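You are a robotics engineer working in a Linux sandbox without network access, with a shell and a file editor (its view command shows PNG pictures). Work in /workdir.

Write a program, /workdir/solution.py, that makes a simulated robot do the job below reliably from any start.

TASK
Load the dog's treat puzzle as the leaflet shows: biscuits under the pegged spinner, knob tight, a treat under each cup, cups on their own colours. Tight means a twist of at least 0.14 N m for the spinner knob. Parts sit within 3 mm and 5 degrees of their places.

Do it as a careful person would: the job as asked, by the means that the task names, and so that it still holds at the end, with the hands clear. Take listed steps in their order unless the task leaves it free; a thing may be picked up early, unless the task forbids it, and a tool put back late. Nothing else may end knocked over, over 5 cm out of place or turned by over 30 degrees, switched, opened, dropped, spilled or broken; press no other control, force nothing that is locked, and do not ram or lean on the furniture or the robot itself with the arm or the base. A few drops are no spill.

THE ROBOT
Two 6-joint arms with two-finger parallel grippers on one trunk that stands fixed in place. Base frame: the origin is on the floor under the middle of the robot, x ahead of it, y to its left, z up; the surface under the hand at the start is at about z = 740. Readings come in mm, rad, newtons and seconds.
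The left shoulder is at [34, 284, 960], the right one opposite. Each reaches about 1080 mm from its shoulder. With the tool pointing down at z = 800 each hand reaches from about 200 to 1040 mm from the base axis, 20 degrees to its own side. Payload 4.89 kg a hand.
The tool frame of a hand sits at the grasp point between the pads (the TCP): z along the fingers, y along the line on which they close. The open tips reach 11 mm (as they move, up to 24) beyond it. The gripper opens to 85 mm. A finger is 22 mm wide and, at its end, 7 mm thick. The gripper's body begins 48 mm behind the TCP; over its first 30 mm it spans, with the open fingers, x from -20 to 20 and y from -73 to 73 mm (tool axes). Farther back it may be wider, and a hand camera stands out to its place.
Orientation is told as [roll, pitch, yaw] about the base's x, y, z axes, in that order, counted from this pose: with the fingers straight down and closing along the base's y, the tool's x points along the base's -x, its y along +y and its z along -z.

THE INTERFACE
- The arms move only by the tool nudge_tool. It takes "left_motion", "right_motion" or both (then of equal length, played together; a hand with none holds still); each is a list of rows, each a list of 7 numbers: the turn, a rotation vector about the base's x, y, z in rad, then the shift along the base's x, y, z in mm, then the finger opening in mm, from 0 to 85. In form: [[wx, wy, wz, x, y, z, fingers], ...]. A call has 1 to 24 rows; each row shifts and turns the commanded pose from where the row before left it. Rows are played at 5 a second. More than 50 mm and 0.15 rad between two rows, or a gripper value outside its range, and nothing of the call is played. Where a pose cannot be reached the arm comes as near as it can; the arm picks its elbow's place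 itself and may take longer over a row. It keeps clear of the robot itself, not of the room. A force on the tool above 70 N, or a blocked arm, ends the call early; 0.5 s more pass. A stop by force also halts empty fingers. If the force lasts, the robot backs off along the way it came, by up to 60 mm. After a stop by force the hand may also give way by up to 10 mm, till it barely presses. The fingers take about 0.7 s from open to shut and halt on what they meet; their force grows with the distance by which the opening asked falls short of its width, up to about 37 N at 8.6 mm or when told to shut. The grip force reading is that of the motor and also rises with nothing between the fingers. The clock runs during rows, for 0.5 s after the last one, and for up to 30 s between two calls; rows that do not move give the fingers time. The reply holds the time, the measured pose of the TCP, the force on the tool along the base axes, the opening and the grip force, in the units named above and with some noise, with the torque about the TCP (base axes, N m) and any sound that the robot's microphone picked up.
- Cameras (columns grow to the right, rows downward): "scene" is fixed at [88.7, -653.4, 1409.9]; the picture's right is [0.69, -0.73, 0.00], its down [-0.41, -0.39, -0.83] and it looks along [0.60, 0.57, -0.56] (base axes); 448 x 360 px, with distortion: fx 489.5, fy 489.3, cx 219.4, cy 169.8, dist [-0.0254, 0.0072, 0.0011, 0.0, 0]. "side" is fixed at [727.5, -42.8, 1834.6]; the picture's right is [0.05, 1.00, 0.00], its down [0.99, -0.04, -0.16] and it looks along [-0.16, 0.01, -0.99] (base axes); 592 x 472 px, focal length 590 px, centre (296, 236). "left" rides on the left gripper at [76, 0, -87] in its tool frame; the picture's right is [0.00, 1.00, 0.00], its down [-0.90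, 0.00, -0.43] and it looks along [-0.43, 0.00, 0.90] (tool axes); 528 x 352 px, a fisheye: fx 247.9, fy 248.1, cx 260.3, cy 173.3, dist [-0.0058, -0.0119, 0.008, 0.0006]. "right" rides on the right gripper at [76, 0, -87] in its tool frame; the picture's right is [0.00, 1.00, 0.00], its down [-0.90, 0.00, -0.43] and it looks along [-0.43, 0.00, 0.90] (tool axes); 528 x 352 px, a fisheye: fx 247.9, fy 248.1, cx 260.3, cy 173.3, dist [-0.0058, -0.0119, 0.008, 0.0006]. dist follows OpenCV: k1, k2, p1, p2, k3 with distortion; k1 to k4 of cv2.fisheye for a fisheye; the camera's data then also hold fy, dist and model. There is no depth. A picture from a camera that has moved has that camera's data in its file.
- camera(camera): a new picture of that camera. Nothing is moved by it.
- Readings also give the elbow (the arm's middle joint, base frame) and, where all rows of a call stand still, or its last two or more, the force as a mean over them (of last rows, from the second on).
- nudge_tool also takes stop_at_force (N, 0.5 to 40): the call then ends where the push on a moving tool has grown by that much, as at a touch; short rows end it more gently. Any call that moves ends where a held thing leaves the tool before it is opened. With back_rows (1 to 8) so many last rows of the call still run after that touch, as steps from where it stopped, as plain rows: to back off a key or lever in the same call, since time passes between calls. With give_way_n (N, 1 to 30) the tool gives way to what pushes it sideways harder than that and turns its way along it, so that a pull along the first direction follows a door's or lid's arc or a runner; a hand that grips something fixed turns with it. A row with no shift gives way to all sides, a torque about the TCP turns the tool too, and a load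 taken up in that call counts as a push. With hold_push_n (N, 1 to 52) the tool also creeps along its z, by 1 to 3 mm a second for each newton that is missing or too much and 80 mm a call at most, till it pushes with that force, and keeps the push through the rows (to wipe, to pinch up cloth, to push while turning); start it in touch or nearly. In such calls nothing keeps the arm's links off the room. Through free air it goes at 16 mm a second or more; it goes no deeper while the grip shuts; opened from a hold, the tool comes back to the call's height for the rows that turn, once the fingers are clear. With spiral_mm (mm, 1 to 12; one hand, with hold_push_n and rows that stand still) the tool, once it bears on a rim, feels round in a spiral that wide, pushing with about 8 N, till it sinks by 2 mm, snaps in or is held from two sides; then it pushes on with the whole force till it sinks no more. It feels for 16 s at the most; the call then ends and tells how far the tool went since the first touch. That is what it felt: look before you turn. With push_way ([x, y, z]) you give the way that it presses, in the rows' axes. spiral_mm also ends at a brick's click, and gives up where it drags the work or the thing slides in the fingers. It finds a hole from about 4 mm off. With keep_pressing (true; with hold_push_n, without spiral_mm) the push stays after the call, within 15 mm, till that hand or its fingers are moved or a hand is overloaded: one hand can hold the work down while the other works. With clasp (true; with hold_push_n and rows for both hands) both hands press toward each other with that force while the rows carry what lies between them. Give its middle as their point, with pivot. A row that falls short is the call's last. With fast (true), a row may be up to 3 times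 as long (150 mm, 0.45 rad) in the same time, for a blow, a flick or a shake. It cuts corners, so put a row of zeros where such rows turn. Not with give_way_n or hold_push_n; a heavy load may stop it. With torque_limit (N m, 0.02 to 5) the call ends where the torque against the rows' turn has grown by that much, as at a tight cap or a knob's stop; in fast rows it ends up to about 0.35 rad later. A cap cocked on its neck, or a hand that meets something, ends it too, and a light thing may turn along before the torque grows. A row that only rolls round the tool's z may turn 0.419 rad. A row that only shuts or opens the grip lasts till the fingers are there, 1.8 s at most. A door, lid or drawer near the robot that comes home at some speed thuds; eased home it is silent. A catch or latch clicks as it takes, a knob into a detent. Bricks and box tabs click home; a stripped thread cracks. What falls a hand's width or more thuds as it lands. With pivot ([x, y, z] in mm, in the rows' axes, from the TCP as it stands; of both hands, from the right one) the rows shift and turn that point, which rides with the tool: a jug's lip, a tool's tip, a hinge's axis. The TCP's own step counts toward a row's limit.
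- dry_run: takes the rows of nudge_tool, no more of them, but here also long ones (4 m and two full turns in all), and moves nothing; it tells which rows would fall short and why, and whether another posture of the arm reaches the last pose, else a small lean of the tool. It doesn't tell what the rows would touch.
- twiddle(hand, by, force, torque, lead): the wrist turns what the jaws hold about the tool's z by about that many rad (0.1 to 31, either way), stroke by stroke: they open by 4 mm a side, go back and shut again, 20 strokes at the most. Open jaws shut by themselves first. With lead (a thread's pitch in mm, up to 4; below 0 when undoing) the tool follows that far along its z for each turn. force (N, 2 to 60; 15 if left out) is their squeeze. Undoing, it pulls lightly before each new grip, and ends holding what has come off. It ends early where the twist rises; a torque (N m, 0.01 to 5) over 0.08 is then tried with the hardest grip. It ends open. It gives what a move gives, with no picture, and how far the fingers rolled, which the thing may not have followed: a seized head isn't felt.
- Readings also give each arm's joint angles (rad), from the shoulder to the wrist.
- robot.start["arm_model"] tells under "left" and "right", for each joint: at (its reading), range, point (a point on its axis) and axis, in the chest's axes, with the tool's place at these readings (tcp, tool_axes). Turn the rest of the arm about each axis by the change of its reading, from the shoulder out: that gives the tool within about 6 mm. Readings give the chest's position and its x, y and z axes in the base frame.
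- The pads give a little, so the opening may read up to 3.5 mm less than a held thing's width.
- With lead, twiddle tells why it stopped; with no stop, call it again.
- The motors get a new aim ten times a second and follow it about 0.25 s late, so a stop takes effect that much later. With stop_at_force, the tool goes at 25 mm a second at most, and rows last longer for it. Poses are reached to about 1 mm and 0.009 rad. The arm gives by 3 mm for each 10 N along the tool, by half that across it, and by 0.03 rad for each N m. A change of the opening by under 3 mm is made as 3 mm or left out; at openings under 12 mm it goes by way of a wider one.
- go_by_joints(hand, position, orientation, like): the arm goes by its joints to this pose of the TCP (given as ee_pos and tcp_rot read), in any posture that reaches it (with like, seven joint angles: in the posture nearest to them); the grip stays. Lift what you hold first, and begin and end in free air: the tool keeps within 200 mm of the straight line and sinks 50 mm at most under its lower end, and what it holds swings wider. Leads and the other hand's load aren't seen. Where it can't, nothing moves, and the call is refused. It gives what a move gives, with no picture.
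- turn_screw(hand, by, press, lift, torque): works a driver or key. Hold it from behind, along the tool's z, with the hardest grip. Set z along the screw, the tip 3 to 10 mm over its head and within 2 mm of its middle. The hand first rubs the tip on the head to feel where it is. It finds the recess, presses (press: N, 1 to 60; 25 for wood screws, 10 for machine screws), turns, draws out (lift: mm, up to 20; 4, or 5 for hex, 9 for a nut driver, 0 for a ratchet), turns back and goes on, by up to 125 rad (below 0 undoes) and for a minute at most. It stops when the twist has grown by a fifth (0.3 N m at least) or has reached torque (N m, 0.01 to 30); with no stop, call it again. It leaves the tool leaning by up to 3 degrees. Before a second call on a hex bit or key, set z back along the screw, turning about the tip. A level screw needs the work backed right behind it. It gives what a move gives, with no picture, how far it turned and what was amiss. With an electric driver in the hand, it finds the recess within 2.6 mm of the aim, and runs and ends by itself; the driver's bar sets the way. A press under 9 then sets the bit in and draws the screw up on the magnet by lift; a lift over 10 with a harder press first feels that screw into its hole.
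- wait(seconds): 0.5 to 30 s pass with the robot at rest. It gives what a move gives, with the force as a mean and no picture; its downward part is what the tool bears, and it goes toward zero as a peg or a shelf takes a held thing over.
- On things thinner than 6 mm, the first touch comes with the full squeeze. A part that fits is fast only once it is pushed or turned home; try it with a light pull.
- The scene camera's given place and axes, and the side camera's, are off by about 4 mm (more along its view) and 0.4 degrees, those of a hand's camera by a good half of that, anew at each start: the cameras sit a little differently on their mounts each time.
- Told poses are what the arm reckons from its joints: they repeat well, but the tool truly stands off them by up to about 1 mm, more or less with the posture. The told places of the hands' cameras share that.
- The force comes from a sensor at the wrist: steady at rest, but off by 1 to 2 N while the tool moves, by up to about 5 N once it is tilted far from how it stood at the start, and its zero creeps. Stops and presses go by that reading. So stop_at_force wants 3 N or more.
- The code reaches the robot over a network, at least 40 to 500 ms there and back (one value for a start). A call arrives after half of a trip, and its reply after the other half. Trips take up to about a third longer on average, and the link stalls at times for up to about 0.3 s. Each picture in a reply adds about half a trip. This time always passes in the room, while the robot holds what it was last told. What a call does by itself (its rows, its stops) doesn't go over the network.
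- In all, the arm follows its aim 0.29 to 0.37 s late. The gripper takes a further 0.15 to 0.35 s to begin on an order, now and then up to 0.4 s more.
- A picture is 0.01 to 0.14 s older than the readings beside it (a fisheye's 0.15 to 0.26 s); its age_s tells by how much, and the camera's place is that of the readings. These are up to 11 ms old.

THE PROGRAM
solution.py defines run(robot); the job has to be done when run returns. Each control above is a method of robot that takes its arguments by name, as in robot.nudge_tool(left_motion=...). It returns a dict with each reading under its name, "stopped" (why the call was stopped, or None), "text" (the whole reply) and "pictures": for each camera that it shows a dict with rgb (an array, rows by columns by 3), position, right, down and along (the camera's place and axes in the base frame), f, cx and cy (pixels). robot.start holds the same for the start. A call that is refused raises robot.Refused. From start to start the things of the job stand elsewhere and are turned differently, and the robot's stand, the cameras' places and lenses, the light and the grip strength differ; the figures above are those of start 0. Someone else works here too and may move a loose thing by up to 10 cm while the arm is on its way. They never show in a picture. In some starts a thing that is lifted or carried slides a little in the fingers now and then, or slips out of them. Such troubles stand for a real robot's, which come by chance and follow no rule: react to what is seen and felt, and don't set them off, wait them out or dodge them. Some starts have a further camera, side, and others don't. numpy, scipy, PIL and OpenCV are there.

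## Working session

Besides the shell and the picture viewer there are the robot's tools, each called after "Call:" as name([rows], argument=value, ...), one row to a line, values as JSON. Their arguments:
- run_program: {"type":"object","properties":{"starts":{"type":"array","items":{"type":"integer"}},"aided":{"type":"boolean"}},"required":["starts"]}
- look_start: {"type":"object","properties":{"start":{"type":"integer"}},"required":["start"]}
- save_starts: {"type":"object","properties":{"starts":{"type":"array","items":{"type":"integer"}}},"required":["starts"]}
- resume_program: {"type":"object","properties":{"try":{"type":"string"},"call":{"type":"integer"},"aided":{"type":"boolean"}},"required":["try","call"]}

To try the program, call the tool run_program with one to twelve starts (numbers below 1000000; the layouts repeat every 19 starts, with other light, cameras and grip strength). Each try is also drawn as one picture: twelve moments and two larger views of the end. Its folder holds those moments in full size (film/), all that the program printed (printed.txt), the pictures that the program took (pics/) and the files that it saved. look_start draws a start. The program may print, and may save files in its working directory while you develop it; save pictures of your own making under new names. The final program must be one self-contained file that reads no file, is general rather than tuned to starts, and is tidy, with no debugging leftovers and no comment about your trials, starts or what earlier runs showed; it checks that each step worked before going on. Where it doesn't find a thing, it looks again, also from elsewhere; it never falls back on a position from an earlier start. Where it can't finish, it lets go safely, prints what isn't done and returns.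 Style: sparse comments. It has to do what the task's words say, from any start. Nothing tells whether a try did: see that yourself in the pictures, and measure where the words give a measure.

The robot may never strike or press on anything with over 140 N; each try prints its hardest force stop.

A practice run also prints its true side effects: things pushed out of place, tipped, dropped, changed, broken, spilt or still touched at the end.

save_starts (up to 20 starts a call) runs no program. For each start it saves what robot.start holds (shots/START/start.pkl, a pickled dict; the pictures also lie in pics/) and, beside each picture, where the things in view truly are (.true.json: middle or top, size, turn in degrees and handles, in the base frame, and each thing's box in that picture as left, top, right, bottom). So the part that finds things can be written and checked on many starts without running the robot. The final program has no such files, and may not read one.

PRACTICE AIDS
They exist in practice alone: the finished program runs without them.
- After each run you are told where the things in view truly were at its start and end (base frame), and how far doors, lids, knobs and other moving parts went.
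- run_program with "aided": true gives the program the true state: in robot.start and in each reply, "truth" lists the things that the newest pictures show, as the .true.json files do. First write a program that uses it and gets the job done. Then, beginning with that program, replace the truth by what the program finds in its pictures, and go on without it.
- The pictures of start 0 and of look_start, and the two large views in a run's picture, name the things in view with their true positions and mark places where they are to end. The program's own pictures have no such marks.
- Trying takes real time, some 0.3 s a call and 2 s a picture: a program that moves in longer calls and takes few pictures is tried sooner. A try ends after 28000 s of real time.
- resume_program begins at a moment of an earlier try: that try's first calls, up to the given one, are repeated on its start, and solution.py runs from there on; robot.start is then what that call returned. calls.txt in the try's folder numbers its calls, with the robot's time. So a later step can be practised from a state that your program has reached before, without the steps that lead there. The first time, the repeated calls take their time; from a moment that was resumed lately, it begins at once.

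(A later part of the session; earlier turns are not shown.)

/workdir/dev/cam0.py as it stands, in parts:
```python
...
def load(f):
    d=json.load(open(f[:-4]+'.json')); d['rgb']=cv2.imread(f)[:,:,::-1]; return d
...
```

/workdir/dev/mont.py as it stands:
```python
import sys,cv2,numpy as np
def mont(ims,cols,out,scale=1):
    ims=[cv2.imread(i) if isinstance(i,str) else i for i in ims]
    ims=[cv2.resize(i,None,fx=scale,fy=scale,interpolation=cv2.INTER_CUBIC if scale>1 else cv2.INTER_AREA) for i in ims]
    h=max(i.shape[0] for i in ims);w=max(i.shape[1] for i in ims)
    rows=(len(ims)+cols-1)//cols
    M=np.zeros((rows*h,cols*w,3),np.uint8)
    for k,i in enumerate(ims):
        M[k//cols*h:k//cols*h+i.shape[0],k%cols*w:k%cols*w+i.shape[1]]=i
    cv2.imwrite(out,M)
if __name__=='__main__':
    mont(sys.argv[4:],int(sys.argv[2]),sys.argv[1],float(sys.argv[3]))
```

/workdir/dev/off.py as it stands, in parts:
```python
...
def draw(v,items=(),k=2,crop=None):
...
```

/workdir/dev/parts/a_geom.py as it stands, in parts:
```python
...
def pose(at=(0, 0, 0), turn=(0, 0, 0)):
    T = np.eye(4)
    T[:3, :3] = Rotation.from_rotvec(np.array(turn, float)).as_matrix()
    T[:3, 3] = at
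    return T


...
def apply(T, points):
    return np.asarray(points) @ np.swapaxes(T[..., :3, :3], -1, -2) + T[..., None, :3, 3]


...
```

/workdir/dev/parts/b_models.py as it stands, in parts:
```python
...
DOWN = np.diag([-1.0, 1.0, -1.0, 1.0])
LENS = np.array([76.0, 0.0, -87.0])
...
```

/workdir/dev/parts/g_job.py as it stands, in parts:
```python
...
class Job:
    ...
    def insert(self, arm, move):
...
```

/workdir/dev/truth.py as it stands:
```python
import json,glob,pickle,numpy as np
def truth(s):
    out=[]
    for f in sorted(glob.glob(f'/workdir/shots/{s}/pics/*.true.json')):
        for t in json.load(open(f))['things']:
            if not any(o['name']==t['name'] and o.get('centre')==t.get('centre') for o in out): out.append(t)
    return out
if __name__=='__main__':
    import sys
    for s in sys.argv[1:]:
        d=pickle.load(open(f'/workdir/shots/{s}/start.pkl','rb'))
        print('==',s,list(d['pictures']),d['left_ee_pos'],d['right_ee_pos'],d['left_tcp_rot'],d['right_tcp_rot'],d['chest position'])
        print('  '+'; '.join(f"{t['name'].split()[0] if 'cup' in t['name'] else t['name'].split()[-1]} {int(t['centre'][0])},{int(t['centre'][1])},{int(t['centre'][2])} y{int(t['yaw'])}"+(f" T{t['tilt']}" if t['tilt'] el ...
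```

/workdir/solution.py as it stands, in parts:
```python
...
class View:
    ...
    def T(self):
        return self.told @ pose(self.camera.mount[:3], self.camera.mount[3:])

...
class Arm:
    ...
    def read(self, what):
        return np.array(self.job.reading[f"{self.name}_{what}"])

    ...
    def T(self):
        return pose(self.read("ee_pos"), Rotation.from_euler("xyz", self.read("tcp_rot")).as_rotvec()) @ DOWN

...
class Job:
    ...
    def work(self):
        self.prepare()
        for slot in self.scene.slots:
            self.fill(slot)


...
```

Call:
run_program(starts=[0,4], aided=true)

```text
start 0: the program ran to its end; ended at 704 s after 434 calls; force stops 0; side effects: puzzle biscuit0 is still touched; picture: runs/011_start0/film.png
truly, at the start (base frame, mm): treat puzzle base middle [690.0, -40.0, 775.0], turned -90.0 degrees; bone biscuit middle [562.0, -99.0, 756.0], turned 149.0 degrees; bone biscuit middle [675.0, 147.0, 756.0], turned -22.0 degrees; bone spinner middle [778.0, 268.0, 755.0], turned -32.0 degrees; lock peg middle [772.0, -321.0, 772.0], turned 71.0 degrees; round treat middle [652.0, -267.0, 756.0], turned 178.0 degrees; red paw cup middle [644.0, -350.0, 766.0], turned -5.0 degrees; round treat middle [540.0, -16.0, 756.0], turned 131.0 degrees; orange paw cup middle [753.0, -408.0, 766.0], turned -141.0 degrees; round treat middle [547.0, -295.0, 756.0], turned -47.0 degrees; blue paw cup middle [517.0, -165.0, 762.0], turned -33.0 degrees; spinner knob middle [759.0, 147.0, 759.0], turned -111.0 degrees; grey feeding mat middle [680.0, -40.0, 754.0], turned -90.0 degrees
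truly, at the end (base frame, mm): treat puzzle base middle [690.0, -40.0, 775.0], turned -90.0 degrees; bone biscuit middle [480.0, 464.0, 986.0], turned -180.0 degrees; bone biscuit middle [690.0, 55.0, 766.0], turned -1.0 degrees; bone spinner middle [778.0, 268.0, 755.0], turned -32.0 degrees; lock peg middle [772.0, -321.0, 772.0], turned 71.0 degrees; round treat middle [652.0, -267.0, 756.0], turned 178.0 degrees; red paw cup middle [644.0, -350.0, 766.0], turned -5.0 degrees; round treat middle [540.0, -16.0, 756.0], turned 131.0 degrees; orange paw cup middle [753.0, -408.0, 766.0], turned -141.0 degrees; round treat middle [547.0, -295.0, 756.0], turned -47.0 degrees; blue paw cup middle [517.0, -165.0, 762.0], turned -33.0 degrees; spinner knob middle [759.0, 147.0, 759.0], turned -111.0 degrees
1.5  759.66] 0.0 -0.14
  seen knob [985.84 357.78 759.66] 0.0 -0.14
  seen knob [ 977.78 -464.98  761.62] -0.4 -0.01
  seen peg [ 771.89 -321.94  770.2 ] 1.0 0.94
  [pic 155 call 381 left] biscuit [560, 383, 1025] y-180 t7
  [pic 156 call 383 left] biscuit [820, 383, 1026] y-180 t7
  [pic 157 call 385 left] biscuit [799, 25, 1026] y-180 t7
  [pic 158 call 387 left] biscuit [560, 24, 1025] y-180 t7
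  [pic 159 call 390 right] biscuit [480, 464, 987] y-180 t7
  [pic 160 call 392 right] biscuit [480, 464, 986] y-180 t7
  [pic 161 call 394 right] 
  [pic 162 call 396 right] 
  seen biscuit [ 752.35 -409.06  780.44] 0.55 0.39
  seen knob [1016.82  277.38  754.55] 0.09 0.09
  seen knob [ 557.45 -667.42  752.45] -0.29 0.19
  seen knob [ 831.15 -216.39  758.34] -0.34 0.18
  [pic 163 call 399 left] biscuit [603, 197, 1026] y151 t7
  [pic 164 call 401 left] biscuit [723, 199, 1026] y152 t7
  [pic 165 call 403 left] 
  [pic 166 call 406 right] 
  [pic 167 call 408 right] 
  [pic 168 call 410 right] 
  seen biscuit [ 750.48 -420.53  753.51] 0.88 0.46
  seen biscuit [ 700.08 -141.88  770.03] 0.96 0.03
  seen knob [ 403.46 -160.36  756.33] -0.42 0.13
  seen knob [357.41 215.75 757.97] 0.83 0.32
  seen knob [483.66  -1.77 754.03] -0.17 0.24
  seen knob [409.88 237.97 757.56] 0.03 0.24
  seen treat [ 759.52 -401.24  746.18] 0.94 0.13
  [pic 169 call 413 left] 
  [pic 170 call 415 left] biscuit [802, 388, 1025] y152 t7
  [pic 171 call 417 left] biscuit [783, 28, 1027] y152 t7
  [pic 172 call 419 left] biscuit [543, 28, 1025] y151 t7
  [pic 173 call 422 right] 
  [pic 174 call 424 right] 
  [pic 175 call 426 right] 
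  [pic 176 call 428 right] 
  seen biscuit [ 754.11 -412.97  764.23] 0.73 0.35
  seen knob [ 482.58 -201.3   755.43] 0.17 0.09
  seen knob [758.33 148.71 756.26] 0.98 0.83
  seen knob [318.07 308.27 771.6 ] 0.8 0.06
  seen knob [310.06  89.61 757.06] -0.33 0.07
  seen knob [ 499.95 -604.51  752.78] 0.97 0.27
  seen knob [362.24 -43.87 755.58] 0.04 0.08
  seen knob [487.21 -94.07 756.94] 0.04 0.07
  seen knob [ 475.37 -267.73  753.55] 0.13 0.19
  seen knob [477.82 326.01 752.23] 0.07 0.3
Trying again: no biscuit was found
  [pic 177 call 430 right] 
  [pic 178 call 432 right] 
base 0.9 [ 0.07 -0.07 -0.05] 0.03
seated biscuit 0.0 [-0.  0. -0.] [-0. -0.  0.]
Stopped: the biscuit could not be put in its place. Not done: biscuit, spinner, knob, peg, treat, treat, treat, blue, orange, red.
.
.
.
.
.
.
.
.
.
.
.
.
.
.
.
.
.
.
.
.
.
.
.
.
.
.
.
.
.
.
 calls 434 pics 178

start 4: the program ran to its end; ended at 855 s after 344 calls; force stops 0; side effects: none; picture: runs/011_start4/film.png
truly, at the start (base frame, mm): treat puzzle base middle [790.0, 10.0, 775.0], turned -90.0 degrees; bone biscuit middle [923.0, -17.0, 756.0], turned -65.0 degrees; bone biscuit middle [667.0, 299.0, 756.0], turned -61.0 degrees; bone spinner middle [858.0, 265.0, 755.0], turned 2.0 degrees; lock peg middle [764.0, -266.0, 772.0], turned 137.0 degrees; round treat middle [671.0, -281.0, 756.0], turned 63.0 degrees; red paw cup middle [622.0, -370.0, 762.0], turned -134.0 degrees; round treat middle [623.0, -123.0, 750.0], turned -88.0 degrees; orange paw cup middle [614.0, -224.0, 762.0], turned 40.0 degrees; round treat middle [914.0, -285.0, 756.0], turned -34.0 degrees; blue paw cup middle [714.0, -175.0, 766.0], turned 78.0 degrees; spinner knob middle [669.0, 224.0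, 759.0], turned -138.0 degrees; grey feeding mat middle [780.0, 10.0, 754.0], turned -90.0 degrees
truly, at the end (base frame, mm): treat puzzle base middle [789.0, 9.0, 775.0], turned -90.0 degrees; bone biscuit middle [789.0, 105.0, 766.0], turned 0.0 degrees; bone biscuit middle [789.0, -7.0, 766.0], turned 0.0 degrees; bone spinner middle [789.0, 49.0, 783.0], turned -90.0 degrees; lock peg middle [789.0, 17.0, 787.0], turned -130.0 degrees; round treat middle [788.0, -91.0, 784.0], turned 74.0 degrees; red paw cup middle [736.0, -89.0, 794.0], turned -90.0 degrees; round treat middle [735.0, -89.0, 784.0], turned -132.0 degrees; orange paw cup middle [790.0, -89.0, 794.0], turned -91.0 degrees; round treat middle [843.0, -89.0, 784.0], turned -19.0 degrees; blue paw cup middle [845.0, -89.0, 794.0], turned -90.0 degrees; spinner knob middle [789.0, 49.0, 802.0], turned 155.0 degrees
at [734, -90, 799] y-134 t0
hold treat 0.83 [ 0.18 -0.25 -0.  ] [ 0.01 -0.   -0.  ]
base 0.88 [0.04 0.54 0.19] -0.01
ease treat [-0.11  0.24  0.46] [-0.4  0.5  0.9]
  [pic 69 call 268 right] treat [735, -89, 784] y-132 t0
  [pic 70 call 270 right] 
base 0.83 [-0.19 -0.75 -0.01] 0.02
seated treat 0.94 [ 0.01  0.47 -1.25] [0.17 0.03 1.85]
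off treat [0.05 0.45] -0.77
  [pic 71 call 272 right] 
  [pic 72 call 274 right] 
  seen blue [ 713.53 -175.75  766.22] 1.0 0.83
move blue right 1.59 direct 41.4 True [ 0.    0.   21.95] [ 0.  0. -1.]
  [pic 73 call 276 right] 
pregrasp blue 0.89 [0.55 0.04 0.  ] 0.09
grip blue 40.5 [-0.34  0.47  0.32] 31.3
  [pic 74 call 285 right] blue [844, -89, 808] y-90 t0
hold blue 0.75 [-0.49 -0.3  -0.18] [ 0.02  0.05 -0.  ]
base 0.92 [ 0.13  0.4  -0.37] -0.05
ease blue [ 0.69  0.49 -0.34] [-0.1 -0.1  3.1]
  [pic 75 call 292 right] blue [845, -89, 794] y-90 t0
  [pic 76 call 294 right] 
base 0.88 [-0.47 -0.24  0.31] 0.03
seated blue 0.79 [ 0.21  0.65 -0.49] [-0.56  0.34  3.31]
off blue [0.26 0.58] 14.21
  [pic 77 call 296 right] 
  [pic 78 call 298 right] 
  seen orange [ 614.2  -224.56  762.23] 0.98 0.94
move orange right 1.62 direct 41.4 False [ 0.    0.   21.95] [ 0.  0. -1.]
  [pic 79 call 300 right] 
pregrasp orange 0.85 [ 0.4 -0.6  0. ] 0.82
grip orange 41.2 [-0.11 -0.56 -0.59] 36.4
  [pic 80 call 308 right] orange [790, -88, 809] y-91 t1
hold orange 0.87 [-0.38 -0.3  -0.17] [ 0.41  0.32 -0.01]
base 0.88 [ 0.38  0.53 -0.39] -0.03
ease orange [ 0.01 -0.06  0.32] [0.2 0.3 0.6]
  [pic 81 call 316 right] orange [790, -89, 794] y-91 t0
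  [pic 82 call 318 right] 
base 0.84 [-0.02 -0.26 -0.11] 0.07
seated orange 0.94 [ 0.55  0.2  -0.03] [-0.64  0.1  -0.47]
off orange [0.55 0.22] 0.73
  [pic 83 call 320 right] 
  [pic 84 call 322 right] 
  seen red [ 621.46 -369.73  761.91] 0.98 0.85
move red right 1.05 direct 41.4 False [ 0.    0.   21.95] [ 0.  0. -1.]
  [pic 85 call 324 right] 
pregrasp red 0.88 [ 0.18 -0.29 -0.  ] -0.3
grip red 41.2 [-0.23  0.53  0.08] 36.0
  [pic 86 call 332 right] red [735, -88, 809] y-90 t1
hold red 0.75 [ 0.03 -0.2  -0.28] [-0.13  0.6  -0.  ]
base 0.94 [0.2  0.23 0.59] -0.01
ease red [ 0.32 -0.4   0.12] [-0.1  1.1 -0.3]
  [pic 87 call 340 right] red [736, -89, 794] y-90 t0
  [pic 88 call 342 right] 
base 0.83 [-0.19 -0.52 -0.52] 0.18
seated red 0.94 [0.25 0.46 0.27] [-0.48 -0.41 -2.68]
off red [0.29 0.54] -2.95
The puzzle is loaded.
.
.
.
.
.
.
.
.
.
.
.
.
.
.
.
.
.
.
.
.
.
.
.
.
.
.
.
.
.
.
 calls 344 pics 88
```

```bash
cd /workdir; ls runs/011_start0 runs/011_start4; grep -v "seen knob" runs/011_start0/printed.txt | head -90 | cut -c1-220
```

```text
runs/011_start0:
calls.txt
film
film.png
log.pkl
pics
printed.txt
solution.py

runs/011_start4:
calls.txt
film
film.png
log.pkl
pics
printed.txt
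solution.py
  [pic 1 call 3 left] base [690, -40, 775] y-90 t0; biscuit [562, -99, 756] y149 t0; biscuit [675, 147, 756] y-22 t0; spinner [778, 268, 755] y-32 t0; peg [772, -321, 772] y71 t0; treat [652, -267, 756] y178 t0; red [644
  [pic 2 call 5 left] 
  [pic 3 call 7 left] 
  [pic 4 call 10 right] 
  [pic 5 call 12 right] 
  [pic 6 call 14 right] 
  [pic 7 call 19 right] 
  [pic 8 call 21 right] 
  [pic 9 call 23 right] 
  [pic 10 call 25 right] 
calibrated right 776.06 0.88 [689.73 -40.26 776.07] [-1.81  3.54 -3.63] [-0.78 -2.48  0.16]
  [pic 11 call 31 left] 
  [pic 12 call 33 left] 
  [pic 13 call 35 left] 
  [pic 14 call 37 left] 
calibrated left 775.66 0.84 [688.93 -39.2  775.66] [-0.56  1.65  3.39] [-2.6  -1.18  1.13]
  seen biscuit [673.39 146.32 756.33] 0.98 0.82
  seen biscuit [560.3  -98.58 755.4 ] 1.0 0.87
  seen biscuit [ 749.87 -420.51  763.83] 0.75 0.47
  seen spinner [776.55 268.49 755.66] 1.0 0.92
  seen peg [ 771.16 -321.7   771.9 ] 1.0 0.95
  seen treat [ 651.8  -267.29  754.9 ] 0.99 0.89
  seen treat [ 546.5  -295.49  755.13] 1.0 0.84
  seen treat [539.12 -15.39 755.88] 0.94 0.92
  seen blue [ 515.78 -165.04  760.34] 0.97 0.84
  seen orange [ 751.84 -408.91  764.5 ] 1.0 0.92
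  seen red [ 642.85 -350.77  764.77] 1.0 0.92
  [pic 15 call 39 left] 
  [pic 16 call 41 left] 
  seen biscuit [673.81 148.06 756.15] 1.0 0.85
move biscuit left 5.52 direct 12.6 True [ 0.    0.   27.49] [ 0.  0. -1.]
  [pic 17 call 43 left] 
pregrasp biscuit 0.86 [ 0.43 -0.58 -0.  ] 0.26
grip biscuit 12.8 [ 0.1  -0.66 -0.25] 22.3
  [pic 18 call 51 left] biscuit [689, 57, 788] y0 t1
hold biscuit 0.86 [0.62 0.79 0.04] [-0.02  0.03  0.17]
base 0.8 [0.25 0.26 0.22] -0.2
ease biscuit [-0.31  0.34 -0.9 ] [-0.4 -1.   1.6]
  [pic 19 call 59 left] biscuit [687, 57, 766] y-3 t0
  [pic 20 call 61 left] 
base 0.81 [-0.05 -0.41 -0.08] 0.25
seated biscuit 0.94 [-2.56  1.5   0.28] [-0.23 -0.13 -3.29]
off biscuit [-2.59  1.54] -3.19
  [pic 21 call 67 left] biscuit [690, 55, 766] y-1 t0
  [pic 22 call 69 left] 
base 0.8 [-0.25  0.08  0.23] 0.01
seated biscuit 0.97 [ 0.05 -0.91  0.79] [-0.19 -0.04 -0.7 ]
off biscuit [ 0.04 -0.86] -0.51
  seen orange [688.15  61.2  766.99] -0.98 -0.23
  [pic 23 call 71 left] 
  [pic 24 call 73 left] 
  seen biscuit [560.37 -97.72 756.3 ] 1.0 0.79
  seen biscuit [713.7   79.46 754.67] 0.55 0.24
move biscuit left 5.38 direct 12.6 True [ 0.    0.   27.49] [ 0.  0. -1.]
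  [pic 25 call 75 left] 
pregrasp biscuit 0.89 [ 0.87 -0.77 -0.  ] 0.63
grip biscuit 12.8 [ 0.17  0.01 -0.05] 25.0
  [pic 26 call 83 left] biscuit [689, -55, 788] y-180 t2
hold biscuit 0.84 [ 0.34  0.72 -0.04] [0.03 0.02 0.14]
base 0.84 [-0.08  0.75  0.14] -0.07
ease biscuit [-0.04 -0.54 -1.33] [-1.3 -1.7  2. ]
  [pic 27 call 91 left] biscuit [776, -152, 873] y-167 t11
  [pic 28 call 93 left] biscuit [742, -1, 873] y-167 t11
base 0.9 [-0.02 -0.77 -0.21] 0.09
seated biscuit 0.0 [0. 0. 0.] [ 0. -0. -0.]
  seen orange [689.09  57.83 761.09] -0.96 -0.21
  [pic 29 call 95 left] biscuit [620, 194, 1026] y180 t6
  [pic 30 call 97 left] biscuit [741, 194, 1025] y180 t6
  [pic 31 call 99 left] biscuit [850, 194, 1026] y-180 t5
  [pic 32 call 102 right] biscuit [480, 462, 986] y180 t6
  [pic 33 call 104 right] biscuit [481, 463, 986] y180 t6
  [pic 34 call 106 right] 
  seen biscuit [ 749.79 -421.22  762.47] 0.77 0.51
  seen biscuit [ 772.98 -423.76  758.04] 0.75 0.3
  seen peg [ 785.12 -331.84  780.85] -0.04 0.15
  [pic 35 call 109 left] biscuit [560, 383, 1026] y-180 t6
  [pic 36 call 111 left] biscuit [820, 384, 1026] y180 t6
  [pic 37 call 113 left] biscuit [800, 24, 1027] y180 t6
  [pic 38 call 115 left] biscuit [560, 24, 1025] y180 t6
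  [pic 39 call 118 right] biscuit [480, 463, 986] y-180 t6
  [pic 40 call 120 right] 
  [pic 41 call 122 right] 
  [pic 42 call 124 right] 
  seen biscuit [ 751.21 -409.82  768.52] 0.54 0.42
  [pic 43 call 127 left] biscuit [603, 198, 1027] y151 t6
  [pic 44 call 129 left] biscuit [723, 198, 1025] y151 t6
  [pic 45 call 131 left] biscuit [832, 198, 1026] y151 t6
  [pic 46 call 134 right] biscuit [480, 463, 986] y-180 t5
  [pic 47 call 136 right] 
  [pic 48 call 138 right] 
```

```bash
cd /workdir; grep -v "^  \[pic [0-9]* call [0-9]* [a-z]*\] $" runs/011_start4/printed.txt | head -150 | cut -c1-200
```

```text
  [pic 1 call 3 left] base [790, 10, 775] y-90 t0; biscuit [923, -17, 756] y-65 t0; biscuit [667, 299, 756] y-61 t0; spinner [858, 265, 755] y2 t0; peg [764, -266, 772] y137 t0; treat [671, -281, 756]
calibrated right 776.26 0.89 [790.04   9.05 776.27] [ 1.83  0.48 -4.32] [ 1.77  2.78 -5.12]
calibrated left 775.76 0.88 [789.4    8.16 775.77] [ 0.46  0.83 -0.87] [ 3.13 -1.36 -3.33]
  seen biscuit [665.88 296.83 756.7 ] 1.0 0.89
  seen biscuit [ 610.66 -219.46  757.51] 0.97 0.28
  seen biscuit [921.75 -19.53 757.5 ] 0.99 0.79
  seen spinner [856.49 262.28 755.59] 1.0 0.94
  seen knob [667.65 221.37 760.35] 1.0 0.93
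  seen knob [934.75 188.11 752.58] -0.22 0.12
  seen knob [676.81 638.14 754.65] -0.62 0.09
  seen peg [ 763.46 -267.33  771.69] 1.0 0.95
  seen treat [ 669.83 -281.8   757.12] 1.0 0.91
  seen treat [ 623.13 -124.55  750.03] 0.99 0.81
  seen treat [ 914.11 -286.93  754.81] 1.0 0.97
  seen blue [ 713.1  -175.93  765.23] 1.0 0.89
  seen orange [ 613.11 -224.69  760.43] 0.98 0.88
  seen red [ 619.99 -370.06  762.51] 0.97 0.92
  seen biscuit [923.36 -17.76 756.2 ] 1.0 0.89
move biscuit left 7.15 direct 12.6 False [-8.57  0.   27.7 ] [ 0.3   0.   -0.96]
pregrasp biscuit 0.77 [-0.59 -1.06 -0.  ] -1.32
grip biscuit 12.7 [-0.4  -0.29 -0.79] 23.2
  [pic 18 call 53 left] biscuit [789, 104, 788] y-1 t5
hold biscuit 0.68 [ 1.22 -1.11  0.02] [-0.22  0.4  -1.14]
base 0.83 [-0.18  0.16  0.1 ] -0.04
ease biscuit [ 0.13  0.04 -1.85] [-0.2  0.   0.9]
  [pic 19 call 61 left] biscuit [789, 108, 766] y-2 t0
base 0.84 [ 0.36 -0.66  0.03] 0.2
seated biscuit 0.97 [-0.8   2.28 -0.13] [-0.12  0.27 -1.7 ]
off biscuit [-0.8   2.29] -1.67
  [pic 21 call 69 left] biscuit [789, 106, 766] y0 t0
base 0.84 [-0.05 -0.07  0.23] 0.03
seated biscuit 0.97 [0.03 0.04 0.18] [-0.09 -0.1   0.03]
off biscuit [0.03 0.05] 0.05
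  seen orange [787.69 110.   769.44] -0.98 -0.16
  seen biscuit [666.17 297.52 755.7 ] 1.0 0.9
move biscuit left 5.55 direct 12.6 True [ 0.    0.   27.49] [ 0.  0. -1.]
pregrasp biscuit 0.83 [ 0.18 -0.63 -0.  ] -0.38
grip biscuit 12.7 [ 0.61  0.15 -0.04] 23.4
  [pic 26 call 85 left] biscuit [789, -8, 789] y0 t2
hold biscuit 0.77 [-0.52 -1.08 -0.09] [ 0.01 -0.03 -0.25]
base 0.94 [-0.16  0.25  0.19] 0.18
ease biscuit [ 1.05  0.14 -0.59] [-0.2  0.4  1. ]
  [pic 27 call 93 left] biscuit [790, 106, 766] y0 t0; biscuit [790, -4, 766] y-2 t0
base 0.89 [-0.01  0.01 -0.24] -0.19
seated biscuit 0.97 [0.28 2.18 0.12] [-0.45  0.04 -1.48]
off biscuit [0.29 2.21] -1.46
  [pic 29 call 101 left] biscuit [789, -6, 766] y0 t0
base 0.9 [ 0.05 -0.13 -0.05] -0.0
seated biscuit 0.97 [-0.65  0.01  0.06] [-0.22  0.36 -0.06]
off biscuit [-0.63  0.02] -0.01
  seen orange [788.99  -1.49 768.79] -1.0 -0.21
  seen spinner [857.37 263.19 755.14] 1.0 0.93
move spinner left 1.72 direct 36 True [ 0.    0.   18.12] [ 0.  0. -1.]
pregrasp spinner 0.94 [ 0.4  -0.09  0.  ] 0.02
grip spinner 36.0 [ 0.87 -0.16 -0.1 ] 36.0
  [pic 34 call 117 left] spinner [789, 49, 788] y-90 t0
hold spinner 0.89 [-1.59 -0.08 -0.68] [ 0.02  0.26 -0.1 ]
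base 0.9 [ 0.06  0.79 -0.01] -0.07
ease spinner [ 0.22 -0.12  0.45] [-1.  -0.4  4.4]
  [pic 35 call 125 left] spinner [790, 50, 783] y-90 t0
base 0.89 [-0.03 -0.81 -0.05] 0.04
seated spinner 0.91 [-0.25  0.26  0.51] [ 0.01 -0.06  0.09]
off spinner [-0.23  0.34] 0.11
  seen knob [668.17 222.24 758.23] 1.0 0.89
move knob left 1.15 direct 29.8 True [ 0.    0.   18.73] [ 0.  0. -1.]
pregrasp knob 0.92 [0.14 0.01 0.  ] -0.93
grip knob 29.5 [-1.08  0.19 -0.71] 35.2
  [pic 40 call 142 left] base [790, 9, 775] y-90 t0; biscuit [790, 105, 766] y0 t0; biscuit [789, -7, 766] y0 t0; spinner [790, 49, 783] y-90 t0; knob [790, 49, 810] y153 t0
hold knob 0.54 [-1.77 -0.16 -0.11] [ 0.   -0.01 -0.  ]
base 0.92 [ 0.69  0.37 -0.21] -0.11
ease knob [-0.4  -0.02 -0.48] [-0.2  0.5  3.7]
twiddle [788.6  49.1 825.5] 17.28 7 44.4
twiddle [789.4  49.1 823.1] 15.71 6 44.4
   call twiddle the twist at the wrist rose to the torque asked for
twiddle [789.   49.  822.7] 4.56 4 44.0
  [pic 41 call 153 left] base [789, 9, 775] y-90 t0; biscuit [789, 105, 766] y0 t0; spinner [789, 49, 783] y-90 t0; knob [789, 49, 802] y155 t0
base 0.88 [ 0.18 -1.01  0.15] 0.31
seated knob 0.68 [-0.06  0.09 -0.07] [-0.5  -0.15 -2.12]
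off knob [-0.07  0.11] -0.87
seated spinner 0.91 [-0.3   0.3   0.82] [ 0.02 -0.03  0.07]
  seen peg [ 763.49 -266.84  773.48] 1.0 0.9
move peg right 1.33 direct 16 True [ 0.    0.   29.55] [ 0.  0. -1.]
pregrasp peg 0.93 [ 0.66  0.02 -0.  ] 1.05
grip peg 16.0 [ 0.52 -0.6  -0.79] 36.8
  [pic 46 call 170 right] peg [788, 16, 819] y-130 t1
hold peg 0.37 [ 0.16  0.26 -0.02] [-0.08  0.03  0.  ]
base 0.9 [-0.87  1.49  0.18] -0.19
ease peg [-0.41  0.35 -0.21] [-0.2 -0.2 -0.3]
ease peg [ 0.54 -0.35 -0.11] [0.2 0.2 0.1]
ease peg [-0.36  0.15 -0.01] [-0.7 -0.2  4. ]
  [pic 47 call 180 right] peg [789, 17, 787] y-130 t0
base 0.89 [-0.43 -0.36  0.1 ] 0.07
seated peg 0.71 [ 0.25 -0.51  1.1 ] [ 0.13 -0.17 19.35]
off peg [ 0.3  -0.33] 24.79
  seen treat [ 913.95 -285.84  757.14] 1.0 0.96
move treat right 2.61 direct 20 True [ 0.    0.   24.32] [ 0.  0. -1.]
pregrasp treat 0.96 [ 0.24 -0.26  0.  ] -0.55
grip treat 18.1 [ 0.3  -0.39  0.39] 21.2
  [pic 52 call 196 right] treat [845, -89, 800] y-21 t0
hold treat 0.86 [-0.97 -0.13  0.01] [ 0.   -0.01 -0.  ]
base 0.9 [ 0.37 -0.03 -0.42] 0.27
ease treat [-0.16 -0.43  0.51] [-0.3  0.5  1. ]
  [pic 53 call 204 right] treat [843, -89, 784] y-19 t0
base 0.86 [-0.49 -0.26  0.83] -0.18
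seated treat 0.91 [ 0.08 -1.4  -0.57] [-0.1   0.06  9.  ]
off treat [ 0.11 -1.53] 9.18
  seen treat [ 623.33 -123.75  750.72] 0.0 0.76
move treat right 8.86 relay 20 False [ -0.   -16.37  15.9 ] [ 0.    0.72 -0.7 ]
pregrasp treat 0.93 [ 0.03 -0.2  -0.  ] -2.44
grip treat 18.1 [ 0.41 -0.17 -0.25] 21.2
  [pic 58 call 220 right] treat [744, -322, 770] y-156 t2
hold treat 0.85 [ 1.18 -0.16  0.25] [-0.03  2.31 -0.04]
  [pic 59 call 226 right] treat [746, -323, 756] y-155 t0
  seen treat [ 670.77 -281.7   757.29] 1.0 0.94
move treat right 2.45 direct 20 True [ 0.    0.   24.32] [ 0.  0. -1.]
pregrasp treat 0.94 [0.52 0.   0.  ] -0.22
grip treat 18.3 [-0.02  0.4   0.29] 22.5
  [pic 62 call 238 right] treat [789, -88, 799] y76 t0
hold treat 0.93 [ 0.32 -0.1   0.03] [ 0.   -0.01  0.  ]
base 0.9 [0.38 0.12 0.17] -0.11
ease treat [-0.05  0.18  0.61] [0.4 0.1 0.7]
  [pic 63 call 244 right] treat [788, -91, 784] y74 t0
base 0.84 [-0.06  0.1  -0.3 ] 0.05
seated treat 0.9 [ 2.03 -1.64 -0.05] [-0.11  0.09  3.41]
off treat [ 2.01 -1.6 ] 5.45
  seen treat [ 746.21 -323.55  756.88] 1.0 0.94
move treat right 2.5 direct 20 True [ 0.    0.   24.32] [ 0.  0. -1.]
pregrasp treat 0.94 [ 0.64 -0.19 -0.  ] 1.11
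grip treat 17.6 [-0.42 -0.73 -0.11] 21.5
  [pic 68 call 260 right] treat [734, -90, 799] y-134 t0
hold treat 0.83 [ 0.18 -0.25 -0.  ] [ 0.01 -0.   -0.  ]
base 0.88 [0.04 0.54 0.19] -0.01
ease treat [-0.11  0.24  0.46] [-0.4  0.5  0.9]
  [pic 69 call 268 right] treat [735, -89, 784] y-132 t0
base 0.83 [-0.19 -0.75 -0.01] 0.02
seated treat 0.94 [ 0.01  0.47 -1.25] [0.17 0.03 1.85]
off treat [0.05 0.45] -0.77
  seen blue [ 713.53 -175.75  766.22] 1.0 0.83
move blue right 1.59 direct 41.4 True [ 0.    0.   21.95] [ 0.  0. -1.]
pregrasp blue 0.89 [0.55 0.04 0.  ] 0.09
grip blue 40.5 [-0.34  0.47  0.32] 31.3
  [pic 74 call 285 right] blue [844, -89, 808] y-90 t0
hold blue 0.75 [-0.49 -0.3  -0.18] [ 0.02  0.05 -0.  ]
base 0.92 [ 0.13  0.4  -0.37] -0.05
ease blue [ 0.69  0.49 -0.34] [-0.1 -0.1  3.1]
  [pic 75 call 292 right] blue [845, -89, 794] y-90 t0
base 0.88 [-0.47 -0.24  0.31] 0.03
seated blue 0.79 [ 0.21  0.65 -0.49] [-0.56  0.34  3.31]
off blue [0.26 0.58] 14.21
  seen orange [ 614.2  -224.56  762.23] 0.98 0.94
```

```bash
cd /workdir; ls runs/011_start0/pics | sed -n 45,60p; ls runs/011_start0/film; python - <<'E'
import pickle,cv2,numpy as np,sys
sys.path.insert(0,'dev')
from mont import mont
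st,log=pickle.load(open('runs/011_start0/log.pkl','rb'))
for i in range(83,92):
    n,kw,o=log[i]; print(i+1,n,{k:(np.round(v,1).tolist()[:2],len(v)) if 'motion' in k else v for k,v in kw.items()},o.get('left_ee_pos'),o.get('left_grip_width'),o.get('left_contact_force'),o.get('stopped'))
ims=[cv2.imdecode(log[i-1][2]['pictures']['left']['rgb'],1)[:,:,::-1] for i in (75,83,91,95)]
mont(ims,2,'v/a.png',1.3)
E
```

```text
074_left.json
074_left.png
076_left.json
076_left.png
084_left.json
084_left.png
086_left.json
086_left.png
089_left.json
089_left.png
091_left.json
091_left.png
094_left.json
094_left.png
103_left.json
103_left.png
00_0s.png
01_23s.png
02_72s.png
03_95s.png
04_127s.png
05_159s.png
06_225s.png
07_281s.png
08_352s.png
09_437s.png
10_604s.png
11_704s.png
84 nudge_tool {'left_motion': ([[0.0, -0.0, 0.0, 0.5, -1.0, 0.3, 5.6], [0.0, 0.0, 0.0, 0.0, 0.0, 0.0, 5.6]], 2)} [689.6, -56.7, 815.6] 12.8 [-0.4, -0.4, 0.4] None
85 nudge_tool {'left_motion': ([[-0.0, -0.0, -0.0, 0.1, 1.0, 0.1, 5.6], [0.0, 0.0, 0.0, 0.0, 0.0, 0.0, 5.6]], 2)} [689.9, -55.3, 815.8] 12.8 [-0.8, -0.3, 0.2] None
86 nudge_tool {'left_motion': ([[0.0, 0.0, -0.0, -0.2, -0.4, -0.1, 5.6], [0.0, 0.0, 0.0, 0.0, 0.0, 0.0, 5.6]], 2)} [689.9, -55.3, 815.7] 12.8 [-0.5, -0.9, 0.0] None
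87 nudge_tool {'left_motion': ([[0.0, -0.0, 0.0, -0.0, -0.0, -1.8, 5.6], [0.0, -0.0, 0.0, -0.0, -0.0, -1.8, 5.6]], 10), 'stop_at_force': 4} [689.7, -56.2, 798.5] 12.8 [-1.3, -1.7, 2.0] None
88 nudge_tool {'left_motion': ([[0.0, 0.0, 0.0, 0.0, 0.0, 0.0, 20.8], [0.0, 0.0, 0.0, 0.0, 0.0, 0.0, 20.8]], 3)} [689.7, -56.1, 798.4] 21.6 [-0.9, -0.5, 2.6] None
89 nudge_tool {'left_motion': ([[0.0, 0.0, -0.0, -0.0, 0.1, 11.7, 20.8], [-0.0, -0.0, -0.0, -0.0, 0.1, 11.7, 20.8]], 4)} [689.3, -55.6, 832.8] 20.8 [-0.6, 0.2, -0.1] None
90 nudge_tool {'left_motion': ([[0.0, -0.1, 0.1, 25.5, -20.6, 18.0, 85.0], [0.0, -0.1, 0.1, 25.5, -20.6, 18.0, 85.0]], 4)} [765.5, -117.0, 886.8] 85.2 [-0.7, -0.5, -0.5] None
91 camera {'camera': 'left'} None None None None
92 nudge_tool {'left_motion': ([[-0.0, 0.0, -0.0, -8.6, 37.8, -0.0, 85.0], [-0.0, 0.0, -0.0, -8.6, 37.8, -0.0, 85.0]], 5)} [731.6, 34.2, 886.7] 85.2 [-0.3, -0.5, 0.0] None
```

View /workdir/v/a.png

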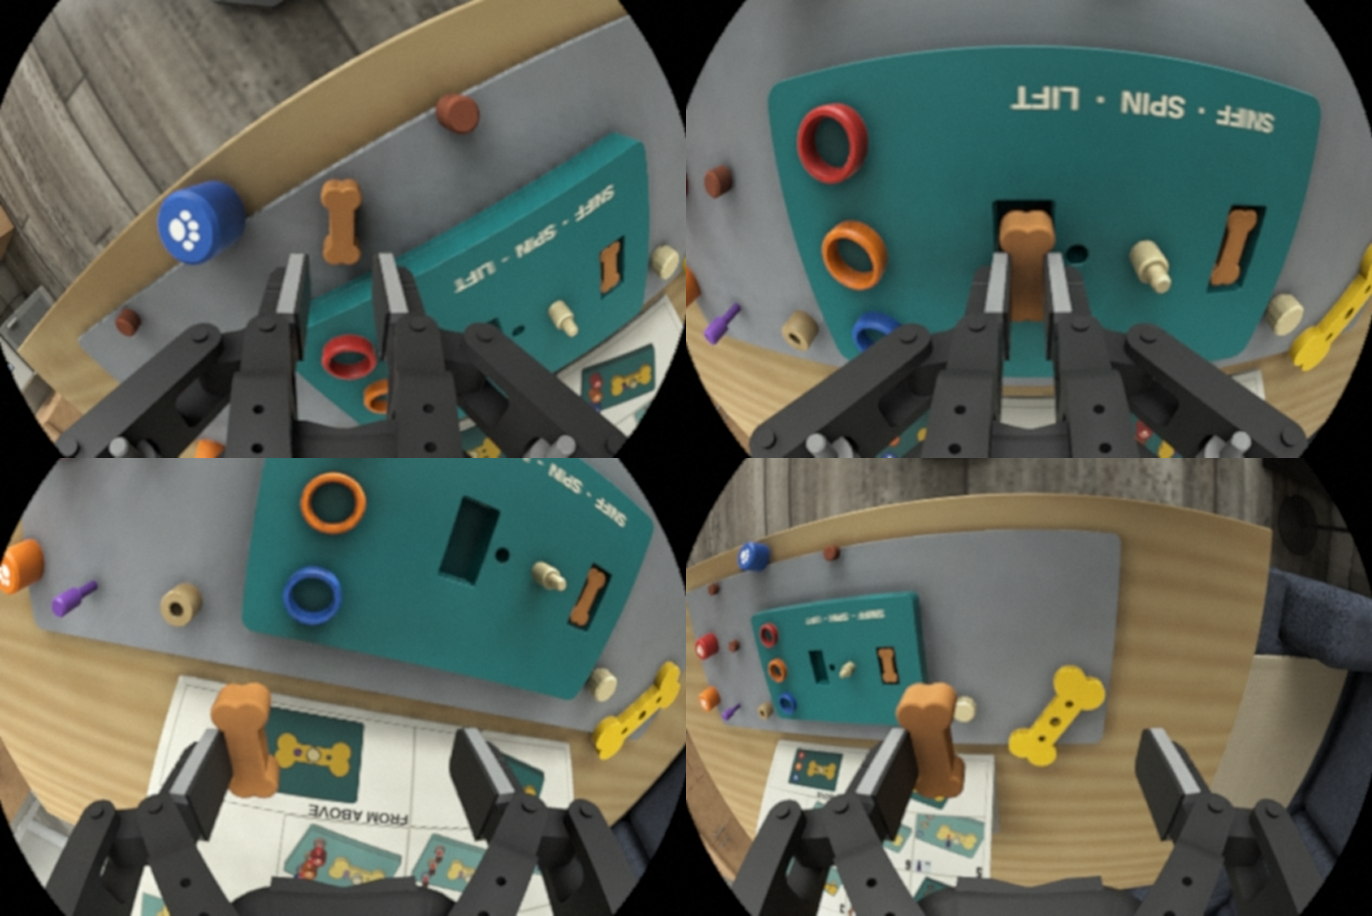

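```bash
cd /workdir/dev; cat > replay.py <<'E'
"""Re-runs a run's own program offline on its logged replies."""
import sys,pickle,cv2,numpy as np
class End(BaseException): pass
class Replay:
    class Refused(Exception): pass
    def __init__(s,run,stop=None):
        s.start,s.log=pickle.load(open(f'/workdir/runs/{run}/log.pkl','rb')); s.i=0; s.stop=stop
    def __getattr__(s,name):
        def f(**kw):
            if s.i>=len(s.log) or s.i==s.stop: raise End()
            n,k,o=s.log[s.i]; s.i+=1
            if n!=name: print('DIVERGED',s.i,n,name); raise End()
            o=dict(o); o['pictures']={c:dict(p,rgb=cv2.imdecode(p['rgb'],1)) for c,p in o['pictures'].items()}
            return o
        return f
def load(run):
    g={}; src=open(f'/workdir/runs/{run}/solution.py').read().split('# ================= development')[0]; exec(compile(src,run,'exec'),g); return g
def capture(run,method,stop=None,quiet=True):
    """Deep copies of (job,args) at each call of a Job method."""
    import copy
    g=load(run); got=[]; r=Replay(run,stop); job=g['Job'](r); orig=getattr(g['Job'],method)
    if quiet: g['note']=lambda *a:None
    def hook(self,*a,**k):
        rb=self.robot; self.robot=None; got.append((r.i,*copy.deepcopy((self,a)))); self.robot=rb; return orig(self,*a,**k)
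    setattr(g['Job'],method,hook)
    try: job.work()
    except (End,g['Trouble']): pass
    return g,got,r
E
cat > t13.py <<'E'
from off import *
from replay import capture
g,got,r=capture('011_start4','check_hold')
ims=[]
for i,job,(arm,v) in got:
    ims.append(draw(v,[(arm.held.shape,arm.T@arm.hold)],3,150))
mont(ims,4,'/workdir/v/a.png')
E
time python t13.py
```

```text
real	0m24.297s
user	0m23.312s
sys	0m1.077s
```

View /workdir/v/a.png

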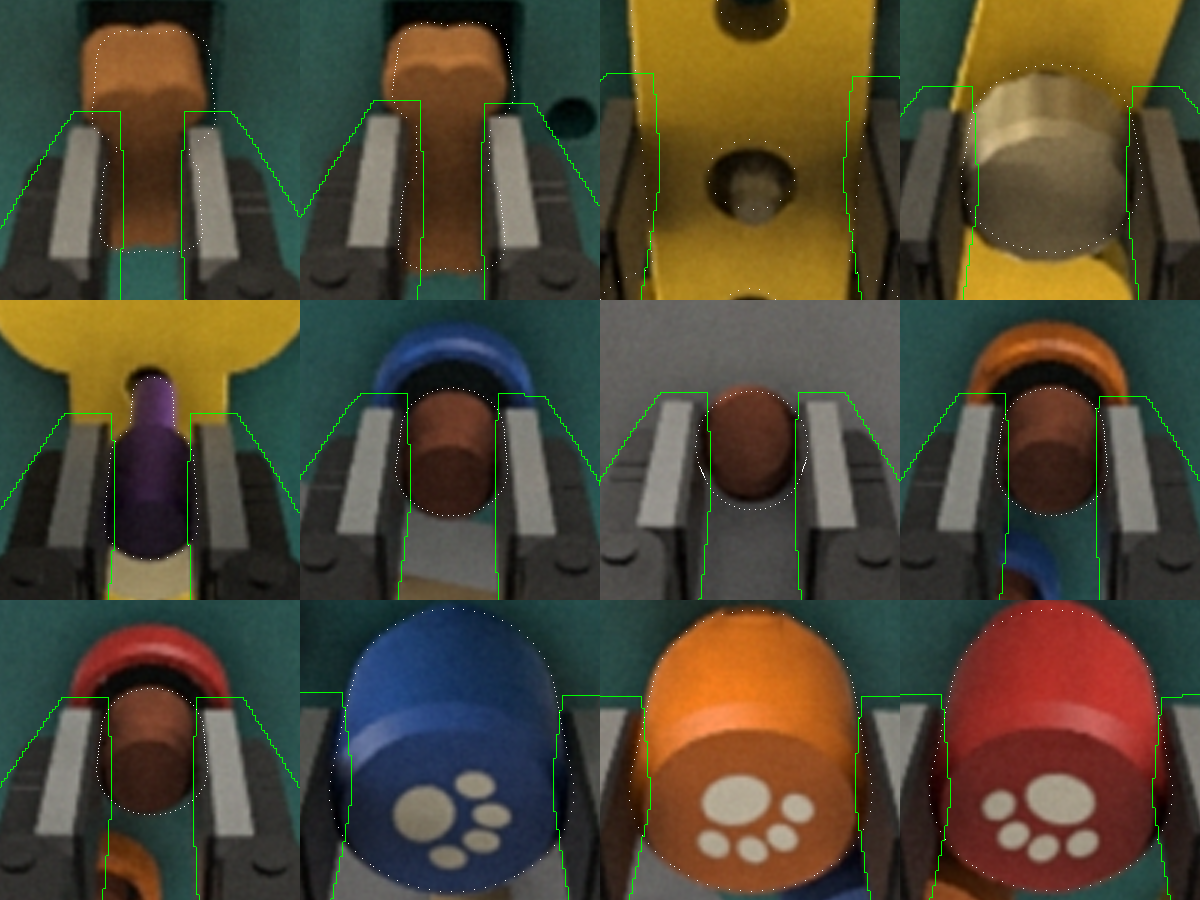

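```bash
cd /workdir/dev; cat > t14.py <<'E'
from off import *
import sys
st,log=pickle.load(open(f'/workdir/runs/{sys.argv[1]}/log.pkl','rb'))
last=st; out=[]
for i,(n,kw,o) in enumerate(log):
    if n=='camera':
        h=kw['camera']; p=o['pictures'][h]
        T=pose(last[h+'_ee_pos'],Rotation.from_euler('xyz',last[h+'_tcp_rot']).as_rotvec())@DOWN
        d=np.array(p['position'])-apply(T,[LENS])[0]
        rows=log[i-1][1].get(h+'_motion'); 
        out.append(f"{i+1}{h[0]} {np.round(d,1)} {p.get('age_s')} {np.round(rows[-2][3:6]) if rows else ''}")
    else: last=o
print(*out[14:48],sep='\n'); print({k:v for k,v in log[2][2].items() if k not in('truth','pictures')})
E
python t14.py 011_start4; sed -n 108,120p ../runs/011_start4/calls.txt
```

```text
108 228.5 s nudge_tool
109 229.0 s camera
110 230.7 s nudge_tool
111 235.1 s nudge_tool
112 236.5 s nudge_tool
113 238.0 s nudge_tool
114 240.7 s nudge_tool
115 243.0 s nudge_tool
116 247.3 s nudge_tool
117 247.9 s camera
118 249.6 s nudge_tool
119 251.1 s nudge_tool
120 252.6 s nudge_toolTraceback (most recent call last):
  File "/workdir/dev/t14.py", line 11, in <module>
    out.append(f"{i+1}{h[0]} {np.round(d,1)} {p.get('age_s')} {np.round(rows[-2][3:6]) if rows else ''}")
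                                                                        ~~~~^^^^
IndexError: list index out of range
```

```bash
cd /workdir/dev; sed -i 's/rows\[-2\]\[3:6\]) if rows else/rows[-2][3:6]) if rows and len(rows)>1 else/' t14.py; python t14.py 011_start4; python t14.py 011_start0 | head -12
```

```text
40r [ 0.5 -0.7  1. ] 0.225 [32. 27. -7.]
42r [ 0.6 -0.3  1.2] 0.235 [-12.  39.   0.]
45l [ 0.3 -1.9  0.6] 0.183 [ 27. -32. -10.]
53l [ 0.4 -1.5  0.7] 0.185 [  0.   0. -28.]
61l [ 0.4 -2.   0.6] 0.19 [ 16. -30.  17.]
63l [ 0.5 -1.5  0.4] 0.19 [10. 38.  0.]
69l [ 0.1 -1.8  0.7] 0.185 [ 19. -30.  16.]
71l [ 0.3 -1.4  0.3] 0.192 [ 9. 37.  0.]
73l [ 0.2 -1.2  1. ] 0.182 [-34.  16.  -5.]
75l [ 0.8 -1.   0.4] 0.189 [-1. 38.  0.]
77l [ 0.3 -2.2  0.4] 0.19 [-8. -9. -2.]
85l [ 0.5 -2.3  0.4] 0.199 [  0.   0. -32.]
93l [ 0.2 -2.3  0.6] 0.187 [21. 12. 13.]
95l [ 0.6 -1.3  0.6] 0.187 [-14. -36.   0.]
101l [ 0.2 -1.6  0.5] 0.189 [  7. -24.  16.]
103l [ 0.5 -2.   0.4] 0.212 [14. 36.  0.]
105l [ 0.3 -2.1  0. ] 0.213 [10. 35. -6.]
107l [ 0.2 -2.1  0.3] 0.21 [ 1. 39.  0.]
109l [ 0.5 -1.7  0.4] 0.197 [ 0.  0. -6.]
117l [ 0.1 -2.1  0.5] 0.202 [  0.   0. -31.]
125l [ 0.1 -1.6  0.7] 0.194 [7. 5. 6.]
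127l [ 0.4 -1.9  0.2] 0.181 [-12. -37.   0.]
129l [ 0.5 -2.3  0.3] 0.195 [-18.  36. -10.]
131l [ 0.5 -1.9  0.4] 0.202 [ 4. 37. -0.]
133l [ 0.3 -1.7  0.5] 0.202 [-28. -22.  -9.]
142l [-0.1 -2.1  0.5] 0.191 [-0. -0. -5.]
153l [ 0.2 -2.2  0.2] 0.204 [27. 18. 18.]
155l [ 0.3 -1.3  0.5] 0.208 [-12. -37.  -0.]
158r [ 0.3 -0.3  1.5] 0.223 [ 36.  16. -14.]
160r [ 0.3 -0.7  1.1] 0.226 [-1. 38.  0.]
162r [ 0.3 -0.1  1.1] 0.227 [-25. -26.  -4.]
170r [ 0.1 -0.4  1.1] 0.209 [  0.   0. -11.]
180r [ 0.4 -0.1  1.2] 0.228 [ 6. -5.  6.]
182r [ 0.3 -0.1  1. ] 0.225 [-15.  37.   0.]
{'stopped': None, 'text': 'taken', 'taken': ''}
39l [-0.4  1.   0.2] 0.169 [ 3.  7. -3.]
41l [-0.5  1.2  0.5] 0.159 [ 8. 37. -0.]
43l [-0.3  0.9  0.1] 0.164 [-30. -18.  -5.]
51l [-0.4  1.   0.2] 0.171 [  0.   0. -26.]
59l [-0.7  0.8  0.2] 0.163 [ 16. -32.  13.]
61l [-0.3  0.8  0.1] 0.163 [13. 36.  0.]
67l [-0.5  1.1  0.5] 0.161 [32. 15. 16.]
69l [-0.2  1.2  0.3] 0.161 [-12. -36.   0.]
71l [-0.4  1.6  0.5] 0.157 [-8. -6. -2.]
73l [-0.7  1.4  0.3] 0.18 [-27.  27.   0.]
75l [-0.4  0.8  0.3] 0.181 [ -0. -11.  -2.]
83l [-0.2  1.2  0.3] 0.155 [  0.   0. -26.]
```

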